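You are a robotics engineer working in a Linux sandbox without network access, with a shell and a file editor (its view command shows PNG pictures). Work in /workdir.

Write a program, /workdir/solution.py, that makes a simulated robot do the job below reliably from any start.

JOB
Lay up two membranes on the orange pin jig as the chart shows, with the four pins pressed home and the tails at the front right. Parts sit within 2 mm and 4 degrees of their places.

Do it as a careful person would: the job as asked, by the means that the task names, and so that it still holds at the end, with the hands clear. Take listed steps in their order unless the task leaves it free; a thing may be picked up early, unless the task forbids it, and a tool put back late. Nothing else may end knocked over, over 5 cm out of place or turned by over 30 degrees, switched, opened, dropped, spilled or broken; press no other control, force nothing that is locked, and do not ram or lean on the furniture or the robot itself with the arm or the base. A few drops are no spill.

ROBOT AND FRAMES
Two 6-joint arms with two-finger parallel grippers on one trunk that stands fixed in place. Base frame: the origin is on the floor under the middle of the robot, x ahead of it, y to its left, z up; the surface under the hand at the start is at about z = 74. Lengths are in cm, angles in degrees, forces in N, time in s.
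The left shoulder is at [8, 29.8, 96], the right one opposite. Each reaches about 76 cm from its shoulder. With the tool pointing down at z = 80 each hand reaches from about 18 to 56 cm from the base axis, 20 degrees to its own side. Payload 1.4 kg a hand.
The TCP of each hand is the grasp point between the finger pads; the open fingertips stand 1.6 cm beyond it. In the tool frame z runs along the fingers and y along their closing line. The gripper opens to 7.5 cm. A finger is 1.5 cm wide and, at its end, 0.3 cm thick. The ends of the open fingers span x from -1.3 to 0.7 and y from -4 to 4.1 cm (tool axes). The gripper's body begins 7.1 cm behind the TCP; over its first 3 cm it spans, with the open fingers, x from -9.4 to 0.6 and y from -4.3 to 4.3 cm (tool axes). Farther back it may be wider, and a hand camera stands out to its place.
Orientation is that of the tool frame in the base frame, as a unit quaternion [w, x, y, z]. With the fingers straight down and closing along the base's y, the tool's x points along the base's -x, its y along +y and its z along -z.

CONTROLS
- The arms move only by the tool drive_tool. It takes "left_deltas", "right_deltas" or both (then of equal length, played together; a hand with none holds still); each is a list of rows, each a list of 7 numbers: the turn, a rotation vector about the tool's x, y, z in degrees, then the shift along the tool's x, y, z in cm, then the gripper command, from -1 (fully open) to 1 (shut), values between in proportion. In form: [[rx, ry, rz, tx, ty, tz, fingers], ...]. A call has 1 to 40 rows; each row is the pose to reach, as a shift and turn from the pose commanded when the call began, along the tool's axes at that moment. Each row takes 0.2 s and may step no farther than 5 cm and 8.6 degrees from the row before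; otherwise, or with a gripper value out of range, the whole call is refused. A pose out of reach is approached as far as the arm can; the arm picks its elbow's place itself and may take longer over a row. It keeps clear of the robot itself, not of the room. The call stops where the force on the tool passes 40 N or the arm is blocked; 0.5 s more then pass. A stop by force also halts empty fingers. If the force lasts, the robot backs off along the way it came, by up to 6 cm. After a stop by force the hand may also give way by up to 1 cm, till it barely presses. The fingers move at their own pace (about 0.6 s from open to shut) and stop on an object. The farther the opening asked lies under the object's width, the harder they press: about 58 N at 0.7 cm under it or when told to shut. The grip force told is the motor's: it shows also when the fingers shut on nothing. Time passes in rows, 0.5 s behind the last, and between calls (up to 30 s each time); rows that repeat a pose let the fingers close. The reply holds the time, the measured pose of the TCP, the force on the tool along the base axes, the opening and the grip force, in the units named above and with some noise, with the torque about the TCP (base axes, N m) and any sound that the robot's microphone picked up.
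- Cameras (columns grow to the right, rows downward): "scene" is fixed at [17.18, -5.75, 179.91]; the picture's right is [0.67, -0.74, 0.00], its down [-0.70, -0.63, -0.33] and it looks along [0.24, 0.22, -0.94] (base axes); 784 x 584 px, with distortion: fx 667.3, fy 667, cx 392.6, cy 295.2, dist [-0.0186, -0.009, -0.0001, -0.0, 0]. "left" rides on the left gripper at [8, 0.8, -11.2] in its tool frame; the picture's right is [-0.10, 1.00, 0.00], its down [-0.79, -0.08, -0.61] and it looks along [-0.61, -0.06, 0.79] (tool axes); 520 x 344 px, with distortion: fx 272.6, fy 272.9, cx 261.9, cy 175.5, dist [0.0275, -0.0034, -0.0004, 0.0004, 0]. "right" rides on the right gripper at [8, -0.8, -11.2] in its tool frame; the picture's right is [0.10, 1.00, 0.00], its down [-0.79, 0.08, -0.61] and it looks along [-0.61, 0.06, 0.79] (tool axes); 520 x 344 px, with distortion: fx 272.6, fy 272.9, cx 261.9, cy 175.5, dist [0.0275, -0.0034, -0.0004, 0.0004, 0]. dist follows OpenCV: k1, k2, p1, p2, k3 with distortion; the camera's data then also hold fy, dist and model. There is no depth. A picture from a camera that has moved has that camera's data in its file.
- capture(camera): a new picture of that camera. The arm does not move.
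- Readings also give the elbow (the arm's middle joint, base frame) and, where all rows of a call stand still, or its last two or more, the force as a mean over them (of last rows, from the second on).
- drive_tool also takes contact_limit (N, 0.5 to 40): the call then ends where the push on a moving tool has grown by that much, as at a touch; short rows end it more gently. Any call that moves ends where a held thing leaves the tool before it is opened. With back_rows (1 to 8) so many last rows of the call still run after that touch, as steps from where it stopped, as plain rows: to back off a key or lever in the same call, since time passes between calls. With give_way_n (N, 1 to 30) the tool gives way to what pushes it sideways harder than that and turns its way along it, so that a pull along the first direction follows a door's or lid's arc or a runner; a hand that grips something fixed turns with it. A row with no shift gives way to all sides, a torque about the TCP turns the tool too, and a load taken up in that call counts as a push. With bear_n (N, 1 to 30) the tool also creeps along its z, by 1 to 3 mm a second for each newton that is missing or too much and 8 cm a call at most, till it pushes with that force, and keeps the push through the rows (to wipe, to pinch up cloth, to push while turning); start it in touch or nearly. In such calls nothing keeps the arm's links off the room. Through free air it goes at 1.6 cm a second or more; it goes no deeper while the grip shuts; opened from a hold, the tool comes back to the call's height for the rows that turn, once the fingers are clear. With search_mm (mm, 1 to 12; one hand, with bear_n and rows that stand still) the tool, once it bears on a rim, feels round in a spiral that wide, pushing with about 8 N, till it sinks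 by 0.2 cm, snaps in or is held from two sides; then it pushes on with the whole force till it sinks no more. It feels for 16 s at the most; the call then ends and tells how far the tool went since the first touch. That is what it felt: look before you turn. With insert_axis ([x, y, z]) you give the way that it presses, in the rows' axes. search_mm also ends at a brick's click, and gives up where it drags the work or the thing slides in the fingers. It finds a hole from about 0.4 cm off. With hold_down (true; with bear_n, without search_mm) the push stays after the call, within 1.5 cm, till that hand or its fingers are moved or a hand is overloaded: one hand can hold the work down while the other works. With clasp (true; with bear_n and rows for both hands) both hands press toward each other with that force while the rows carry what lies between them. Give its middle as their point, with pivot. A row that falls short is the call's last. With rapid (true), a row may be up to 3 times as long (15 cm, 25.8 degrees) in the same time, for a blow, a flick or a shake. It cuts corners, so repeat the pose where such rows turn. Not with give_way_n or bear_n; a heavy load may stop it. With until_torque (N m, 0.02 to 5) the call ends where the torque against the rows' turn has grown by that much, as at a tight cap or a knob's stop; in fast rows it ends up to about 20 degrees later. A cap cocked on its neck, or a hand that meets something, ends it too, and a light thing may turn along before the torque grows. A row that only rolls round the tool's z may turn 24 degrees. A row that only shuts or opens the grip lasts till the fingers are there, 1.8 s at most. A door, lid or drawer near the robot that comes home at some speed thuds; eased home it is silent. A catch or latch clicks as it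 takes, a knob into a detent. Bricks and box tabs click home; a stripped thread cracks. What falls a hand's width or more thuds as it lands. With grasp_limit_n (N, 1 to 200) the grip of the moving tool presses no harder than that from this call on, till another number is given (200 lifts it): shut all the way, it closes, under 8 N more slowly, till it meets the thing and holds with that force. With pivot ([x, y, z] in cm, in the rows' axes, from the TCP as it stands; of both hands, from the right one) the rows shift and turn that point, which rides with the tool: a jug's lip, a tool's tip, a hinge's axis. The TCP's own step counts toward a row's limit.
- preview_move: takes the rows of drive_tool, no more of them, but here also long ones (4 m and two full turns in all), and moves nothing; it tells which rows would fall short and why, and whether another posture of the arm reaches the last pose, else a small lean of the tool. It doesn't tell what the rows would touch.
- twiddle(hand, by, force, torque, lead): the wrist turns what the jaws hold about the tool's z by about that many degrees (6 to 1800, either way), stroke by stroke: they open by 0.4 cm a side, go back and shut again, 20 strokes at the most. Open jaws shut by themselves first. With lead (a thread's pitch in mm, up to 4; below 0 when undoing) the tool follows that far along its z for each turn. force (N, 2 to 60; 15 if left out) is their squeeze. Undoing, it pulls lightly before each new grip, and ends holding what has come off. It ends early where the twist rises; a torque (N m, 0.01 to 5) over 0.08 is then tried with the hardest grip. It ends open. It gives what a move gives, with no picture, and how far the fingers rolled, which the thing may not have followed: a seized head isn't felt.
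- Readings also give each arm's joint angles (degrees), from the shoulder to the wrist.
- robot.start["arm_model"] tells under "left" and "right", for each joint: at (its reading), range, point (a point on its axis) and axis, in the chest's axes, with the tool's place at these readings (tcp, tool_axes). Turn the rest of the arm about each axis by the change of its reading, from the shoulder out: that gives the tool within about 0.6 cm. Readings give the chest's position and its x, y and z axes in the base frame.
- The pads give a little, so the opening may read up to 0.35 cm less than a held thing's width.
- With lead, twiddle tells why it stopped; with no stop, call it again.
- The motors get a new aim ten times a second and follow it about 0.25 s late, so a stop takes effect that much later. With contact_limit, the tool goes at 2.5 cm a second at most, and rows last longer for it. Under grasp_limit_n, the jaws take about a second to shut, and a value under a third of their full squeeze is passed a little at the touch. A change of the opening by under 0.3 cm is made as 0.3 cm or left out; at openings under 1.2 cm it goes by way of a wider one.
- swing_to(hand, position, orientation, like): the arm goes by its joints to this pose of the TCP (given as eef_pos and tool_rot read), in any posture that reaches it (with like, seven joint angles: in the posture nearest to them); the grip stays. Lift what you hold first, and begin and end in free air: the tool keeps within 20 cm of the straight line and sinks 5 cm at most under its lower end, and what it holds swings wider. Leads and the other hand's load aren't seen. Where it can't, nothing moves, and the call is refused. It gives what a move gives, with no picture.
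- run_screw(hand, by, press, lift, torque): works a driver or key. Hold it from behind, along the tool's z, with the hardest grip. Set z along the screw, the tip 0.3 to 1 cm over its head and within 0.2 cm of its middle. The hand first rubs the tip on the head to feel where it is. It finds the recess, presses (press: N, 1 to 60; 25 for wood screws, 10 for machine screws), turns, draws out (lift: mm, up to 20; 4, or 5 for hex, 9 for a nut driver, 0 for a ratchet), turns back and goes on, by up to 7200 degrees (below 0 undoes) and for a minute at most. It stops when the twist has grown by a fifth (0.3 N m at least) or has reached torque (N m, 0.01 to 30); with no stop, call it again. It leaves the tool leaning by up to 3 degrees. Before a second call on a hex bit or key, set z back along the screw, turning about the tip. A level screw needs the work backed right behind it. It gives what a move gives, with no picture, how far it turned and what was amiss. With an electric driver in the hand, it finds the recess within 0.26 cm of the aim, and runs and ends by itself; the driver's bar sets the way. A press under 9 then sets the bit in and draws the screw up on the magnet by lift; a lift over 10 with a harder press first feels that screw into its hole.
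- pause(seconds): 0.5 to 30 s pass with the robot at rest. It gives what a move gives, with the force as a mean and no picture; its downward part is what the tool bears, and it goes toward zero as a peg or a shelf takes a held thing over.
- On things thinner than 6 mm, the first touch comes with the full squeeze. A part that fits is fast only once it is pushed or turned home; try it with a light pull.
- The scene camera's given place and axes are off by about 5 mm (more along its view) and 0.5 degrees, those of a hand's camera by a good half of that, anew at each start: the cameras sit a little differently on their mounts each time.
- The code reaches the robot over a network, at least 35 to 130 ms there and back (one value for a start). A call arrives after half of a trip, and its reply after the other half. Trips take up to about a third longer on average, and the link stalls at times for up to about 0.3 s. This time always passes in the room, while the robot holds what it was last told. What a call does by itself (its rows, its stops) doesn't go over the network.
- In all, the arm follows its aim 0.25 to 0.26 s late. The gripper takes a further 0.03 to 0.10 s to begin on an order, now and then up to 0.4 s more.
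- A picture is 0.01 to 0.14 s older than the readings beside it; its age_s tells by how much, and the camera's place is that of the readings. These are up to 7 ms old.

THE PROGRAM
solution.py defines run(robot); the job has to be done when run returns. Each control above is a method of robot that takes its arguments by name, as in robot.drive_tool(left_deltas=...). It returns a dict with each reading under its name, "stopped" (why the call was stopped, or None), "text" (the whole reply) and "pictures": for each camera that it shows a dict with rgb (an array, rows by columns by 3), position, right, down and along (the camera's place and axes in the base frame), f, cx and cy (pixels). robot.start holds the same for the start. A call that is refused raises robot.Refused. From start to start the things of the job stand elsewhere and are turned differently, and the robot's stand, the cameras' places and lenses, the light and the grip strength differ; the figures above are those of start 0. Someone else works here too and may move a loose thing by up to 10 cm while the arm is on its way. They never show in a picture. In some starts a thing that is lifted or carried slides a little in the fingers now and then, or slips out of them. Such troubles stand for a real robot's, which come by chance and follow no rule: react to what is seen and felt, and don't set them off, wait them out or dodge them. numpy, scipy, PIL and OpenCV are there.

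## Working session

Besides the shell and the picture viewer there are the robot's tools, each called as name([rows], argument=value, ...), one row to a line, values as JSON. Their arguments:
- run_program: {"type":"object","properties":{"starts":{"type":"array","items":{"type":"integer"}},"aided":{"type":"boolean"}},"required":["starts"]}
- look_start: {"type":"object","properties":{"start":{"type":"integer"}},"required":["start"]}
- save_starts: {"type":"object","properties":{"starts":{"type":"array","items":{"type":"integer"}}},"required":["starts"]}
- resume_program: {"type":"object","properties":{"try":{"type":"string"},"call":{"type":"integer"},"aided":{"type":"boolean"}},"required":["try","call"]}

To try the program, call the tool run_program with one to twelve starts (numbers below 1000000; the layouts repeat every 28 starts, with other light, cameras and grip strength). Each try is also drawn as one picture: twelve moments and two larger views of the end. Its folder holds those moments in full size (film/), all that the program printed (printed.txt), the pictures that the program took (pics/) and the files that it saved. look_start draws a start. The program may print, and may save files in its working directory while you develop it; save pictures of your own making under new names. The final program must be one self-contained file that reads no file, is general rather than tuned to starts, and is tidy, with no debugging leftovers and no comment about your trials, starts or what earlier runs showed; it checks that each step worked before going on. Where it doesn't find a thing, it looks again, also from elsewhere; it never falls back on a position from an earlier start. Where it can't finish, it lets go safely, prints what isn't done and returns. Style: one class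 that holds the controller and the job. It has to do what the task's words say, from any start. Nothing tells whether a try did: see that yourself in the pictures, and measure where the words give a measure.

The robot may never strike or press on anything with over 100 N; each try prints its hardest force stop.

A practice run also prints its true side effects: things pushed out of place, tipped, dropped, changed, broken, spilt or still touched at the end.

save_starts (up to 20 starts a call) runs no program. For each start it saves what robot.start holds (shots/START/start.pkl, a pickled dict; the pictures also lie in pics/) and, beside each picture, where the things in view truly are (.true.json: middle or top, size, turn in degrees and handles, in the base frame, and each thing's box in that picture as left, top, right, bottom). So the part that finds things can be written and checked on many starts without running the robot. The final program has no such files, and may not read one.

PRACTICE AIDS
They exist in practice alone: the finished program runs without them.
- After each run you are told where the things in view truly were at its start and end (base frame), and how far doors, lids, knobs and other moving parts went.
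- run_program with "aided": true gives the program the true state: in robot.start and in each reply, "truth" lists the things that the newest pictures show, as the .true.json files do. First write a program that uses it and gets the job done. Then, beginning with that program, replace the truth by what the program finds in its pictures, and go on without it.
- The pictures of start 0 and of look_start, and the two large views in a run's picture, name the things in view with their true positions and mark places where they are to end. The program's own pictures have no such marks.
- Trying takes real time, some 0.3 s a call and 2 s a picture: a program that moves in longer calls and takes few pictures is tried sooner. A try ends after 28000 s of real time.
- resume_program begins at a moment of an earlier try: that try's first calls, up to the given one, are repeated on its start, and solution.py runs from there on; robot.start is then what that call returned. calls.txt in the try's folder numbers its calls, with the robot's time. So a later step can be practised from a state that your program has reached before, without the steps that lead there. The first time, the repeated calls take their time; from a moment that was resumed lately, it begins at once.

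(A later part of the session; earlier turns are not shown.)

```bash
cd /workdir; cat p1_vision.py
```

```text
"""Lay up two keypad membranes on the pin jig.

Lengths are in cm and angles in degrees.  Poses are 4 x 4 matrices.  A part's own frame lies in
its top face: x along it toward the tails, y toward the pin holes, z up.
"""
import itertools
from functools import partial
from types import SimpleNamespace

import cv2
import numpy as np
from numpy.linalg import inv, norm
from scipy import fft
from scipy.spatial.transform import Rotation

TABLE_Z = 74.0
PLATE_Z = 75.2                          # top of the jig and of the pin block
REST_Z, TROUGH_Z = 76.05, 74.5          # a film on a rib of its rest, and between two ribs
JIG_YAW, JIG_RADIUS = -90.0, 15.7       # tails to the right; the circle that the jig sweeps as it turns
HALVES = ((-1.2, -4.2), (-1.2, 4.2))    # middles of the two lay-ups on the jig
HOLES = ((-7.9, 1.3), (7.9, 1.3))       # pin holes of a film
KEYS = [(1.9 * i, 1.7 * j) for i in range(-3, 4) for j in (-1, 0, 1)]      # its dots or windows
PATCHES = ((9.6, 12, -2.5, -0.5), (-10.1, -9.3, 0.6, 1.8), (-10.1, -9.3, -2.2, -1),
           (-4.6, -3.4, -3.8, -3.1))    # dark marks on each half: x from, to, y from, to
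SOCKETS = (-5.1, -1.7, 1.7, 5.1)        # pin places along the block
LAYERS = ("green", "white", "clear")
PINS = ("pin", "fallen")                # loose pins: standing, lying
PIN_DEPTH = 1.0                         # of a pin in the block, or home in its bush
FILM_WIDTH, TAIL_WIDTH, TAIL_Y = 5.6, 1.8, -1.5
GRIP_WIDTHS = {"pin": [0.8], "block": [4.0], **dict.fromkeys(LAYERS, [FILM_WIDTH, TAIL_WIDTH])}
EXTENTS = {"jig": (-13, 13, 8.8), "block": (-7, 7, 2), "rest": (-9, 9, 11.8), "pin": (-0.4, 0.4, 0.4),
           "green": (-9, 12.8, 2.8), "white": (-9, 9, 2.8), "clear": (-9, 12.8, 2.8)}   # least x, most x, half width
SOLIDS = {"jig": [(-13, 13, -8.8, 8.8, 0)], "block": [(-7, 7, -2, 2, 0)],      # boxes: x from, to, y from, to, top
          "pin": [(-0.4, 0.4, -0.4, 0.4, 3)], "fallen": [(-1.5, 1.5, -0.4, 0.4, 0.8)],
          "rest": [(-7.5, 7.5, -11.5, 11.5, -1.55)] + [(-6.7, 6.7, y - 1.5, y + 1.5, -0.05) for y in (-9, 0, 9)],
          "white": [(-9, 9, -2.8, 2.8, 0)],
          **dict.fromkeys(("green", "clear"), [(-9, 9, -2.8, 2.8, 0), (9, 12.8, -2.4, -0.6, 0)])}
SEATED_PIN = (-0.4, 0.4, -0.4, 0.4, 2)
RIB_PITCH = 9.0                         # of the films on a rest
OPEN = 7.5
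FINGER = np.array([(0.5, 0.87, -1.6), (0.5, 0.25, 1.6), (0.5, 0, 1.6), (-0.72, 0, 1.6), (-3.19, 0, -1.8)])


# ---------------------------------------------------------------- poses

def pose(rotation=None, position=(0, 0, 0)):
    matrix = np.eye(4)
    if rotation is not None:
        matrix[:3, :3] = rotation
    matrix[:3, 3] = position
    return matrix


def shift(x=0.0, y=0.0, z=0.0):
    return pose(None, (x, y, z))


def turn(x=0.0, y=0.0, z=0.0):
    """The pose turned by this rotation vector."""
    return pose(cv2.Rodrigues(np.radians([x, y, z]))[0])


def level(x, y, z, yaw):
    return shift(x, y, z) @ turn(z=yaw)


def rotation_vector(matrix):
    return Rotation.from_matrix(matrix[:3, :3]).as_rotvec(degrees=True)


def yaw_of(matrix):
    return float(np.degrees(np.arctan2(matrix[1, 0], matrix[0, 0])))


def tilt_of(matrix):
    return float(np.degrees(np.arccos(np.clip(matrix[2, 2], -1, 1))))


def wrap(angle):
    return (angle + 180) % 360 - 180


def apply(matrix, points):
    return np.asarray(points, float) @ matrix[:3, :3].T + matrix[:3, 3]


def upright(matrix):
    """The nearest proper rotation."""
    left, _, right = np.linalg.svd(matrix)
    return left @ right


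def footprint(kind, margin=0.0):
    """The corners of a part."""
    low, high, half = np.array(EXTENTS[kind]) + (-margin, margin, margin)
    return np.array([(low, -half, 0), (high, -half, 0), (high, half, 0), (low, half, 0)])


def beyond(kind, points):
    """How far points (x, y, ... in a part's frame) lie outside that part's outline."""
    low, high, half = EXTENTS[kind]
    return np.max([low - points[0], points[0] - high, abs(points[1]) - half], axis=0)


def covers(kind, points, margin=0.0):
    """Whether such points lie over or under the part."""
    return beyond(kind, points) < margin


def distance(first, second):
    """How far apart two poses are, seen from above."""
    return float(norm(first[:2, 3] - second[:2, 3]))


def flattened(frame, height=None):
    return level(*frame[:2, 3], frame[2, 3] if height is None else height, yaw_of(frame))


def laid_pose(kind, index):
    """Where a film belongs on a half, in the jig's frame."""
    return shift(*HALVES[index], 0.08 * (LAYERS.index(kind) + 1))


def holes_off(frame):
    """How far the holes of a film at this pose, in the frame of its place, lie beside and above their bushes."""
    holes = np.c_[HOLES, (0, 0)]
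    miss = apply(frame, holes) - holes
    return SimpleNamespace(aside=norm(miss[:, :2], axis=1).max(), lower=miss[:, 2].min(), upper=miss[:, 2].max())


def pushed_jig(frame, spot, way):
    """Where the jig comes to lie when a spot of it is pushed along `way`."""
    step = way / 4
    for _ in range(4):
        sideways = frame[:2, :2] @ (-spot[1, 3], spot[0, 3])
        spin = sideways @ step / ((0.9 * JIG_RADIUS) ** 2 + sideways @ sideways)
        frame = shift(*(step - spin * sideways)) @ frame @ turn(z=np.degrees(spin))
    return frame


# ---------------------------------------------------------------- edge models of the parts
# A model is a table of edge points: x, y, z, the level normal toward the brighter side, and a group.

OUTLINE, DOTS, MARKS, LAID = 0, 1, 2, 3


def circle_edges(x, y, radius, bright, group, count=6):
    angle = (np.arange(count) + 0.5) * 2 * np.pi / count
    out = np.c_[np.cos(angle), np.sin(angle)]
    return np.c_[[x, y] + radius * out, np.zeros(count), -out if bright else out, np.full(count, group)]


def line_edges(start, end, group, step=0.6):
    """An edge that has its brighter side on the left."""
    start, end = np.array(start, float), np.array(end, float)
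    length = norm(end - start)
    count = max(2, round(length / step))
    along = (end - start) / length
    points = start + np.outer((np.arange(count) + 0.5) / count, end - start)
    return np.c_[points, np.tile([0, -along[1], along[0], group], (count, 1))]


def box_edges(x0, x1, y0, y1, bright, group, step=0.6):
    corners = [(x0, y0), (x1, y0), (x1, y1), (x0, y1)][::1 if bright else -1]
    return np.vstack([line_edges(corners[i - 1], corners[i], group, step) for i in range(4)])


def dot_edges(x, y, radius, bright):
    return np.vstack([circle_edges(x + along, y + across, radius, bright, DOTS) for along, across in KEYS])


def film_model(kind):
    """The outline, dots and holes of a film; the white one has windows for dots, and no tail."""
    sides = [((-8.7, -2.8), (8.3, -2.8)), ((8.7, 2.8), (-8.7, 2.8)), ((-9, 2.5), (-9, -2.5))]
    if kind == "white":
        sides += [((9, -2.3), (9, 2.5))]
    else:
        sides += [((9, -0.4), (9, 2.5)), ((9.2, -2.4), (12.7, -2.4)), ((12.7, -0.6), (9.2, -0.6)),
                  ((12.8, -2.3), (12.8, -0.7))]
    parts = [line_edges(a, b, OUTLINE) for a, b in sides]
    parts += [dot_edges(0, 0, 0.4, False) if kind == "white" else dot_edges(0, 0, 0.27, True)]
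    parts += [circle_edges(x, y, 0.6, False, MARKS, 16) for x, y in HOLES]
    return np.vstack(parts)


def jig_model():
    """The jig's outline between its notches, and the dots and marks of both halves."""
    parts = [line_edges((-12.5, -8.8), (12.5, -8.8), OUTLINE), line_edges((12.5, 8.8), (-12.5, 8.8), OUTLINE)]
    for low, high in ((-8.4, -4.4), (-1.3, 4.0), (7.1, 8.4)):
        parts += [line_edges((13, low), (13, high), OUTLINE, 0.4), line_edges((-13, high), (-13, low), OUTLINE, 0.4)]
    for x, y in HALVES:
        parts += [dot_edges(x, y, 0.23, False)]
        parts += [box_edges(x + x0, x + x1, y + y0, y + y1, False, MARKS, 0.35) for x0, x1, y0, y1 in PATCHES]
    return np.vstack(parts)


def block_models(eye):
    """The block as seen from `eye`: each side that faces it may show best at its top or at its foot."""
    def toward(edges):
        return ((eye[:2] - edges[:, :2]) * edges[:, 3:5]).sum(1) / norm(eye[:2] - edges[:, :2], axis=1)

    top, rims = MODELS["block"], np.vstack([circle_edges(x, 0, 0.45, False, DOTS, 16) for x in SOCKETS])
    end, side = ((toward(top) < 0) & (abs(top[:, axis]) > 0.5) for axis in (3, 4))
    return [np.vstack([top + np.outer(low, (0, 0, TABLE_Z - PLATE_Z, 0, 0, 0)), rims[toward(rims) > 0.3]])
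            for low in (0 * end, end, side, end | side)]


def laid_edges(kind, index):
    """The outline and dots of a film that is laid on a half of the jig."""
    model = MODELS[kind][(MODELS[kind][:, 5] != MARKS) & (MODELS[kind][:, 0] < 9.1)]
    return np.c_[apply(laid_pose(kind, index), model[:, :3]), model[:, 3:5], np.full(len(model), LAID)]


MODELS = {"jig": jig_model(), "block": box_edges(-7, 7, -2, 2, True, OUTLINE, 0.35),
          **{kind: film_model(kind) for kind in LAYERS}}


# ---------------------------------------------------------------- pictures

BRIGHTNESS = np.float32([0.2, 0.7, 0.1])
TINTED = 1.13       # the least ratio of two colours in a film's tail


def make_view(picture):
    """A picture with its lens, its camera's pose as read, and its colour gradients."""
    rgb = np.asarray(picture["rgb"])[..., :3].astype(np.float32)
    smooth = cv2.GaussianBlur(rgb, (0, 0), 0.7)
    grey = smooth @ BRIGHTNESS
    scale = 1 / (8 * (cv2.GaussianBlur(grey, (0, 0), 3)[..., None] + 25))
    axes = np.array([picture["right"], picture["down"], picture["along"]], float).T
    dist = np.zeros(5) if picture.get("dist") is None else np.array(picture["dist"], float)
    return SimpleNamespace(
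        rgb=rgb, grey=grey, pose=pose(upright(axes), picture["position"]), dist=dist,
        focal=np.array([picture["f"], picture.get("fy", picture["f"])]),
        centre=np.array([picture["cx"], picture["cy"]]), hidden=np.zeros(grey.shape, np.uint8),
        gradients=(cv2.Sobel(smooth, -1, 1, 0) * scale, cv2.Sobel(smooth, -1, 0, 1) * scale))


def project(view, points):
    """Pixels of points that are given in the camera's frame."""
    depth = np.maximum(points[..., 2], 0.1)
    x, y = np.clip(points[..., 0] / depth, -1.8, 1.8), np.clip(points[..., 1] / depth, -1.8, 1.8)
    k1, k2, p1, p2, _ = view.dist
    r2 = x * x + y * y
    gain = 1 + r2 * (k1 + k2 * r2)
    bent = np.stack([x * gain + 2 * p1 * x * y + p2 * (r2 + 2 * x * x),
                     y * gain + 2 * p2 * x * y + p1 * (r2 + 2 * y * y)], -1)
    return bent * view.focal + view.centre


def sample(image, pixels):
    pixels = np.asarray(pixels, np.float32)
    grid = pixels if pixels.ndim == 3 else pixels[None]
    values = cv2.remap(image, grid[..., 0], grid[..., 1], cv2.INTER_LINEAR, borderMode=cv2.BORDER_REPLICATE)
    return values if pixels.ndim == 3 else values[0]


def in_sight(view, pixels, margin=2):
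    rows, columns = view.grey.shape
    inside = ((pixels >= margin) & (pixels <= (columns - 1 - margin, rows - 1 - margin))).all(-1)
    return inside & (sample(view.hidden, pixels) == 0)


def hide(view, frame, points, margin=3):
    """Mark the outline of these points (of a frame given in the camera's) as hidden."""
    hull = cv2.convexHull(np.round(project(view, apply(frame, points))).astype(np.int32))
    cv2.fillConvexPoly(view.hidden, hull, 255)
    cv2.polylines(view.hidden, [hull], True, 255, 2 * margin + 1)


def hide_fingers(view, tool, width):
    for side in (-1, 1):
        for piece in (((0.5, 0, 1.6), (0.5, 0.25, 1.6), (-0.6, 0, 1.6), (0.5, 0.85, -1.6), (-9.4, 0, -7.1)),
                      ((0.5, 0, -1.6), (0.5, 0.85, -1.6), (0.5, 2.4, -5), (0.5, 2.7, -6.3), (0.5, 2.4, -9),
                       (-9.4, 0, -7.1))):
            hide(view, tool, [(x, side * (width / 2 + y), z) for x, y, z in piece])
    hide(view, tool, [(0.5, y, z) for y in (-4.5, 4.5) for z in (-6.3, -9.5)])


def hide_edges(view, frame, kind):
    """Mark the outline of a part as hidden, and the windows and holes of a white film."""
    cv2.polylines(view.hidden, [np.round(project(view, apply(frame, footprint(kind)))).astype(np.int32)], True, 255, 4)
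    for spots, radius in ((KEYS, 0.5), (HOLES, 0.7)) if kind == "white" else ():
        for x, y in spots:
            hide(view, frame, circle_edges(x, y, radius, False, MARKS, 12)[:, :3], 0)


def plane_pixels(view, plane, half, density):
    """Pixels of a square grid in a plane (given in the camera's frame)."""
    xs, ys = (np.arange(-round(h * density), round(h * density) + 1) / density for h in half)
    x, y = np.meshgrid(xs, ys)
    return project(view, apply(plane, np.dstack([x, y, 0 * x])))


def colours_at(view, frame, points):
    """The colours at those of the points that can be seen."""
    pixels = project(view, apply(frame, points))
    return sample(view.rgb, pixels)[in_sight(view, pixels)] + 5


def edge_matches(view, points, across, reach, signed):
    """For each edge point: its pixel, its normal, and how far along that the picture's edge lies."""
    pixels = project(view, points)
    steps = project(view, points + 0.05 * across[0]) - pixels
    tangent = project(view, points + 0.05 * across[1]) - pixels
    normal = tangent[:, ::-1] * (1, -1) / (norm(tangent, axis=1)[:, None] + 1e-9)
    per_cm = (steps * normal).sum(1) / 0.05
    normal *= np.sign(per_cm)[:, None]
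    span = np.maximum(reach * abs(per_cm), 2.0)
    places = np.linspace(-1, 1, 25)
    line = pixels[:, None] + (span[:, None] * places)[..., None] * normal[:, None]
    right, down = (sample(gradient, line) for gradient in view.gradients)
    change = right * normal[:, :1, None] + down * normal[:, 1:, None]
    rise = np.sqrt((change ** 2).mean(-1)) * np.where(signed[:, None], np.sign(change @ BRIGHTNESS), 1)
    middle, steepest = rise[:, 1:-1], np.sqrt((right ** 2 + down ** 2).mean(-1))[:, 1:-1]
    peak = (middle >= rise[:, :-2]) & (middle > rise[:, 2:]) & (middle > 0.7 * steepest)
    merit = peak * np.sqrt(np.maximum(middle, 0)) * np.exp(-places[1:-1] ** 2)
    best, rows = merit.argmax(1), np.arange(len(points))
    before, at, after = rise[rows, best], rise[rows, best + 1], rise[rows, best + 2]
    fine = (after - before) / np.maximum(2 * (2 * at - before - after), 1e-9)
    offset = (places[best + 1] + np.clip(fine, -0.5, 0.5) * (places[1] - places[0])) * span
    strength = np.where(peak[rows, best], at, 0)
    return pixels, normal, offset, strength, span


def track(view, frame, model, doubt=(1.5, 1.5, 5, 1, 1, 0.5), signed=True):
    """Fit a model's pose (in the camera's frame) to the edges near it.

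    `doubt` tells how far the given pose may be off: three turns, then three shifts.  Unless
    `signed`, either side of an outline or dot may be the brighter one."""
    points, outward, groups = model[:, :3], np.c_[model[:, 3:5], np.zeros(len(model))], model[:, 5]
    sideways = np.cross([0, 0, 1], outward)
    stiffness = np.diag(1 / np.r_[np.radians(doubt[:3]), doubt[3:]] ** 2)
    signed = (groups == MARKS) | (signed & (groups != LAID))
    moved = np.zeros(6)
    for reach in (0.6, 0.4, 0.25, 0.15, 0.15):
        across = (outward @ frame[:3, :3].T, sideways @ frame[:3, :3].T)
        pixels, normal, offset, strength, span = edge_matches(view, apply(frame, points), across, reach, signed)
        seen = in_sight(view, pixels)
        found = seen & (strength > 0.008)
        if found.sum() < 10:
            return None
        inside = apply(frame, points[found])
        pull = normal[found] * view.focal / inside[:, 2:]
        slope = np.c_[pull, -(pull * inside[:, :2]).sum(1) / inside[:, 2]] @ frame[:3, :3]
        jacobian = np.c_[np.cross(points[found], slope), slope]
        trust = np.clip(strength[found] / 0.03, 0, 1) / 0.5 ** 2
        step, weight = np.zeros(6), trust
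        for softness in (0.8, 0.4, 0.25, 0.18):
            miss = offset[found] - jacobian @ step
            weight = trust / (1 + (miss / (softness * span[found])) ** 2) ** 2
            information = jacobian.T @ (weight[:, None] * jacobian)
            step = np.linalg.solve(information + stiffness, jacobian.T @ (weight * offset[found]) - stiffness @ moved)
        moved += step
        frame = frame @ pose(cv2.Rodrigues(step[:3])[0], step[3:])
    hit = found & (abs(offset) < 1.0)
    share = [hit[groups == group].sum() / max(1, seen[groups == group].sum()) for group in (OUTLINE, DOTS, MARKS, LAID)]
    worth = np.where(groups == MARKS, 2, 1)
    return SimpleNamespace(frame=frame, hit=hit, seen=seen, share=share, fit=hit.sum() / seen.sum(), shown=seen.mean(),
                           score=float(worth @ (2.3 * hit - 1.3 * seen)))


def best_fit(fits):
    return max(filter(None, fits), key=lambda fit: fit.score, default=None)


def search(view, planes, kind, model, radius, yaws, signed, count=8, density=4):
    """The best few rough poses of a part in these planes, within `radius` (x, y) of their origins."""
    power = 1 if signed else 2          # as complex numbers, opposite gradients have the same square
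    half = np.array(radius, float) + norm(model[:, :2], axis=1).max() + 1
    middle = np.round(half * density).astype(int)
    shape = [fft.next_fast_len(2 * n + 1) for n in middle[::-1]]
    low = middle - np.round(np.array(radius) * density).astype(int)
    window = (slice(low[1], 2 * middle[1] - low[1] + 1), slice(low[0], 2 * middle[0] - low[0] + 1))
    waves = np.add.outer(fft.fftfreq(shape[0]) ** 2, fft.fftfreq(shape[1]) ** 2)
    blur = np.exp(-2 * (np.pi * 0.7) ** 2 * waves).astype(np.float32) / len(model)
    templates = []
    for spin in np.exp(1j * np.radians(yaws)):
        places = (model[:, 0] + 1j * model[:, 1]) * spin * density
        template = np.zeros(shape, np.complex64)
        np.add.at(template, (np.round(places.imag).astype(int), np.round(places.real).astype(int)),
                  ((model[:, 3] + 1j * model[:, 4]) * spin) ** power)
        templates.append(blur * np.conj(fft.fft2(template)))
    results = []
    for plane in planes:
        pixels = plane_pixels(view, plane, middle / density, 2 * density)
        grey = cv2.GaussianBlur(np.log(sample(view.grey, pixels) + 25), (0, 0), 1.2)[::2, ::2]
        field = (cv2.Sobel(grey, -1, 1, 0) + 1j * cv2.Sobel(grey, -1, 0, 1)) / 8
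        field = field ** power / (abs(field) ** power + (0.03 / power) ** power) * in_sight(view, pixels[::2, ::2])
        spectrum = fft.fft2(field.astype(np.complex64), shape)
        scores = np.array([fft.ifft2(spectrum * template).real[window] for template in templates])
        for _ in range(2 * count):
            index, row, column = np.unravel_index(scores.argmax(), scores.shape)
            frame = plane @ level(*((low + (column, row) - middle) / density), 0, yaws[index])
            alike, gap = abs(wrap(np.array(yaws) - yaws[index])) < 15, density
            if kind_fits(view, frame, kind):
                results.append((float(scores[index, row, column]), frame))
            else:
                alike, gap = slice(None), 3 * density
            scores[alike, max(0, row - gap):row + gap + 1, max(0, column - gap):column + gap + 1] = -1
    return [frame for _, frame in sorted(results, key=lambda result: -result[0])[:count + len(planes) // 3]]


def kind_fits(view, frame, kind):
    """Whether the colour of a fitted part is that of its kind; glare may whiten much of it."""
    if kind == "block":
        points = [(x, y, 0) for x in np.linspace(-6.4, 6.4, 9) for y in (-1.5, 1.5)]
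    elif kind == "jig":
        points = [(x, y, 0) for x in np.linspace(-12, 12, 13) for y in (-8.3, 0, 8)]
    else:
        points = [(x, y, 0) for x in np.arange(-6.65, 7, 1.9) for y in (-2.45, -0.85, 0.85, 2.45)]
    red, green, blue = colours_at(view, frame, points).T
    if len(red) < 4:
        return False
    if kind == "jig":
        return np.percentile(red / np.maximum(green, blue), 70) > 1.25
    if kind == "block":
        return np.median(green / red) < 1.3 and np.median(red / blue) < 1.6 and np.median(green) > 80
    return (np.percentile(green ** 2 / (red * blue), 70) > 1.45) == (kind == "green")


def tail_tint(view, frame, kind):
    """How green the tail, or how blue the tab, of a film at this pose is; not a number where it can't be seen."""
    if kind == "white":
        return np.inf
    along = (11.7, 12.1, 12.5) if kind == "clear" else (9.5, 10.5, 11.5)
    red, green, blue = colours_at(view, frame, [(x, y, 0) for x in along for y in (-2.2, -1.8, -1.3, -0.8)]).T
    return np.percentile(blue / green if kind == "clear" else green / red, 70) if len(red) > 6 else np.nan


def find(view, kind, near, radius, yaws, model, spread=0, steady=False, signed=True):
    """The best fit of a part within `radius` of a pose (base frame), or None.

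    With a `spread`, planes that are tilted by so many degrees, and higher and lower ones, are tried too.
    `steady` tells that the pose stems from a picture taken close by, and deserves more trust.
    Unless `signed`, edges count whichever side is the brighter; then only a fit that scores well will do."""
    expected = inv(view.pose) @ near
    planes = [expected @ shift(z=1.4 * up) @ turn(spread * x, spread * y)
              for x, y, up in itertools.product((0, -1, 1) if spread else (0,), repeat=3)]
    lean, height = (spread, 1.5) if spread else (1.5, 0.3 if steady else 0.6)
    doubt, fits = (lean, lean, 8, 2, 2, height), []
    for frame in search(view, planes, kind, model, radius, yaws, signed) + [expected]:
        for edges in block_models(inv(frame)[:3, 3]) if kind == "block" else [model]:
            fit = track(view, frame, edges, doubt, signed)
            fit = track(view, fit.frame, edges, doubt, signed) if fit and fit.fit > 0.3 else None
            if fit and kind_fits(view, fit.frame, kind):
                moved = inv(expected) @ fit.frame
                aside = norm(moved[:2, 3])
                fit.score -= (tilt_of(moved) / lean) ** 2 + (moved[2, 3] / height) ** 2 + 8 * (moved[0, 0] < 0)
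                fit.score -= 4 * min(aside, 3) + 14 * steady * min(aside / 0.45, 1) ** 2
                plausible = tilt_of(moved) < 8 + 2 * spread and tilt_of(view.pose @ fit.frame) < 33
                if plausible and (signed or fit.score > 40):
                    fits.append(fit)
    return best_fit(fits)


def find_fingers(view, width):
    """The tool's pose in the camera's frame, as the open fingers' outlines show it; or None."""
    tips, edges = apply(view.tool, (0, 0, 1.6)), []
    for side in (-1, 1):
        corners = apply(view.tool, FINGER * (1, side, 1) + (0, side * width / 2, 0))
        for start, end, count in zip(corners, corners[1:], (12, 3, 6, 10)):
            along = end[:2] / end[2] - start[:2] / start[2]
            across = np.r_[side * along[::-1] * (1, -1) / norm(along), OUTLINE]
            points = start - tips + np.outer((np.arange(count) + 0.5) / count, end - start)
            edges.append(np.c_[points, np.tile(across, (count, 1))])
    fits = [track(view, shift(*tips) @ shift(x, y), np.vstack(edges), (0.3, 0.3, 0.5, 0.5, 0.5, 0.6), signed=False)
            for x in (0, -0.35, 0.35) for y in (0, -0.25, 0.25)]
    fit = best_fit(fits)
    return shift(*(fit.frame[:3, 3] - tips)) @ view.tool if fit and fit.fit > 0.7 else None


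def unlike_ground(view):
    """For each pixel, from 0 to 1, how unlike the green table or orange jig around it is; thin lines don't count."""
    red, green, blue = np.moveaxis(np.log(cv2.GaussianBlur(view.rgb, (0, 0), 0.5) + 10), 2, 0)

    def rise(values, ground, usual):
        weight = np.float32(ground & (view.hidden == 0))
        total, count = (cv2.GaussianBlur(image, (0, 0), 16) for image in (weight * (values - usual), weight))
        return values - usual - total / (count + 0.001)

    jig, table = red - green > 0.25, red - green < -0.14
    unlike_table = np.maximum(rise(red, table, 4.0) / 0.7, rise(red - green, table, -0.4) / 0.18)
    unlike_jig = np.minimum(rise(blue - red, jig, -1.1) / 0.23, 2.5 + 5 * rise(green, jig, 4.0))
    unlike = np.clip(np.minimum(unlike_jig, unlike_table), 0, 1)
    return cv2.morphologyEx(unlike, cv2.MORPH_OPEN, cv2.getStructuringElement(cv2.MORPH_ELLIPSE, (5, 5)))


def pin_scores(view, inner, outer, middles, axis):
    """How well pins at these middles, pointing along `axis`, fill the map `inner` and spare the map `outer`."""
    ray = middles - view.pose[:3, 3]
    ray /= norm(ray, axis=1)[:, None]
    side = np.cross(axis, ray)
    side /= norm(side, axis=1)[:, None] + 1e-9
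    onward = np.cross(ray, side)
    heels = middles - 1.5 * axis - 0.4 * abs(ray @ axis)[:, None] * onward

    def mean(image, start, places):
        along, across, farther = np.array(places).T[..., None, None]
        pixels = project(view, apply(inv(view.pose), start + along * axis + across * side + farther * onward))
        return np.where(in_sight(view, pixels), sample(image, pixels), 0.3).mean(0)

    body = mean(inner, middles, [(along, across, 0) for along in (-1.4, -0.8, -0.1, 0.6) for across in (-0.3, 0, 0.3)]
                + [(1, 0, 0), (1.2, 0, 0), (1.4, 0, 0)])
    flanks = [mean(outer, middles, [(along, 0.58 * sign, 0) for along in (-1.4, -0.7, 0, 0.7)] + [(1.4, 0.4 * sign, 0)])
              for sign in (-1, 1)]
    ends = mean(outer, heels, [(0, 0, -0.15), (0, 0, -0.35)]) + mean(outer, middles, [(1.5, 0, 0.2), (1.5, 0, 0.4)])
    return body - 0.6 * np.maximum(*flanks) - 0.25 * ends


def find_pins(view, spots, clutter):
    """The likeliest standing pin and fallen pin on a grid of spots: for each, how well it shows and its pose.

    A pin's frame lies on the ground under its middle; a fallen pin points along x.  `clutter` masks
    marks in the picture that are not to count against a pin beside them."""
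    unlike = unlike_ground(view)
    inner, outer = (np.where(clutter, np.minimum(unlike, most), unlike) for most in (0.7, 0.2))
    fine = np.array(list(itertools.product(np.arange(-6, 7) / 20, np.arange(-6, 7) / 20, (0,))))

    def best(spots, yaws, height):
        axes = [turn(z=yaw)[:3, 0] for yaw in yaws] if len(yaws) > 1 else [np.array([0, 0, 1])]
        scores = np.array([pin_scores(view, inner, outer, spots + (0, 0, height), axis) for axis in axes])
        which, where = np.unravel_index(scores.argmax(), scores.shape)
        return scores.max(), level(*spots[where], yaws[which])

    found = {}
    for kind, height, yaws, turns in (("pin", 1.5, [0], [0]),
                                      ("fallen", 0.4, range(0, 360, 12), np.r_[-8:9:2, 172:189:2])):
        pixels = project(view, apply(inv(view.pose), spots + (0, 0, 1.4 * height)))
        values = (sample(inner, pixels) * in_sight(view, pixels)).ravel()
        likely = np.argsort(-values)[:np.clip((values > 0.4).sum(), 1, 8000)]
        rough = best(spots.reshape(-1, 3)[likely], yaws, height)[1]
        found[kind] = best(rough[:3, 3] + fine, yaw_of(rough) + np.array(turns), height)
    score, frame = found["pin"]     # its foot mirrors the ground, so that it seems a little farther off than it is
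    found["pin"] = score, shift(*(0.2 * (view.pose - frame)[:2, 3] / distance(view.pose, frame))) @ frame
    return found
```

```bash
cd /workdir; cat p2_arm.py
```

```text
# ---------------------------------------------------------------- the arms

DOWN = turn(y=180)      # fingers straight down, the camera toward -x


def arm_geometry(model, chest):
    """Link lengths and joint ranges of one arm, from its model."""
    used = [0, 1, 3, 4, 5, 6]
    base, shoulder, elbow, wrist, _, roll = np.array(model["point"], float)[used]
    axes, reading = np.array(model["axis"], float)[used], np.array(model["at"], float)[used]
    tool = pose(upright(np.array(model["tool_axes"], float).T), model["tcp"])
    side = np.array(model["point"], float)[5]
    centre = roll + axes[5] * ((side - roll) @ axes[5])
    upper, fore = elbow - shoulder, wrist - elbow
    bend = np.degrees(np.arccos(upper @ fore / norm(upper) / norm(fore)))
    return SimpleNamespace(
        base=np.r_[base[:2], shoulder[2]] + chest, sign=np.sign(axes[0][2]), shoulder=norm((shoulder - base)[:2]),
        upper=norm(upper), fore=norm(fore), kink=reading[2] - bend, drop=norm(centre - wrist),
        centre=apply(inv(tool), centre), ranges=np.array(model["range"], float)[used])


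def wrist_pose(heading, pitch, sideways, roll):
    return turn(z=heading) @ turn(y=-pitch) @ turn(x=sideways) @ DOWN @ turn(z=roll)


def wrist_angles(arm, tool):
    """The angles that `wrist_pose` takes for this tool pose."""
    centre = apply(tool, arm.centre) - arm.base
    heading = np.degrees(np.arctan2(centre[1], centre[0]))
    local = turn(z=-heading) @ tool
    pitch, sideways = np.degrees([np.arctan2(local[0, 2], -local[2, 2]), np.arcsin(np.clip(local[1, 2], -1, 1))])
    return np.array([heading, pitch, sideways, yaw_of(wrist_pose(0, pitch, sideways, 0).T @ local)])


def joints_for(arm, tool):
    """Joint angles for a tool pose, and the slack to the nearest limit: degrees, or 3.5 a cm of reach."""
    centre = apply(tool, arm.centre) - arm.base
    heading, pitch, sideways, roll = wrist_angles(arm, tool)
    pitch = np.radians(pitch)
    out = norm(centre[:2]) - arm.shoulder - arm.drop * np.sin(pitch)
    up = centre[2] + arm.drop * np.cos(pitch)
    cosine = (out ** 2 + up ** 2 - arm.upper ** 2 - arm.fore ** 2) / (2 * arm.upper * arm.fore)
    bend = np.arccos(np.clip(cosine, -1, 1))
    lean = np.degrees(np.arctan2(out, up) - np.arctan2(arm.fore * np.sin(bend), arm.upper + arm.fore * np.cos(bend)))
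    elbow = np.degrees(bend) + arm.kink
    angles = np.array([arm.sign * heading, lean, elbow, 180 - lean - elbow - np.degrees(pitch),
                       90 - arm.sign * sideways, arm.sign * roll])
    stretch = 3.5 * (arm.upper + arm.fore - 0.2 - np.hypot(out, up))
    return angles, min(stretch, (angles - arm.ranges[:, 0]).min(), (arm.ranges[:, 1] - angles).min())


def poses_between(arm, start, end, step):
    """Tool poses along a straight line, turning the way that the wrist allows."""
    first, last = wrist_angles(arm, start), wrist_angles(arm, end)
    swing = abs(last - first) @ (0, 1, 1, 0) + abs((last - first) @ (1, 0, 0, -1))
    count = max(1, int(np.ceil(max(norm(end[:3, 3] - start[:3, 3]) / step, swing / 7))))
    return [pose(wrist_pose(*(first + share * (last - first)))[:3, :3], (start + share * (end - start))[:3, 3])
            for share in np.arange(1, count + 1) / count]


def bearing(arm, frame):
    """The direction from the shoulder to a pose, measured in that pose's frame."""
    out = frame[:2, 3] - arm.base[:2]
    return np.degrees(np.arctan2(out[1], out[0])) - yaw_of(frame)


def grip_pose(x, z, heading, pitch=0.0, roll=0.0):
    """A tool pose whose fingertips stand at (x, 0, z) of a part.

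    The camera looks along `heading`; a positive `pitch` points the fingers that way too, and
    `roll` leans the tool about the part's x."""
    return shift(x, 0, z) @ turn(x=roll) @ turn(z=heading) @ turn(y=-pitch) @ DOWN @ shift(z=-1.6)


def dip(tool):
    """How far the fingertips reach under z = 0, at the opening that holds a film."""
    return -apply(tool, [(x, y, 1.6) for x in (-0.7, 0.5) for y in (-3, 3)])[:, 2].min()


def digging(tool, way):
    """How far the fingers point along the level direction `way`; pushed so, they tend to dig into the table."""
    return max(0.0, tool[:2, 2] @ way / norm(way))


def finger_points(width):
    """Points all over the lower ends of both fingers."""
    sections = ((1.6, 0.72, 0.25), (0.8, 1.3, 0.4), (-0.6, 2.3, 0.7))       # z, how far back, how thick
    return np.array([(x, side * (width / 2 + y), z) for z, back, thick in sections
                     for x in (0.5, -back / 3, -back) for y in (0, thick) for side in (-1, 1)])


def body_points():
    """Points along the edges that come lowest when a hand with a narrow opening leans far over."""
    edges = ((-4, 1.8, -1), (-6, 2.2, -2.4), (-8, 3, -3.9), (-9.4, 4.3, -4.9), (8, 2.5, -9), (10.4, 2.5, -10.5))
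    return np.array([(x, y, z) for x, half, z in edges for y in np.linspace(-half, half, 5)])


def hand_points(width):
    """The outermost points of a hand: fingertips, finger slides and camera."""
    half = width / 2
    return np.array([(x, side * y, z) for side in (-1, 1) for x, y, z in (
        (0, half + 0.3, 1.6), (0.5, half + 2.7, -6.3), (-9.4, max(half + 2.7, 4.3), -7.1), (10.4, 2.5, -10.5))])
```

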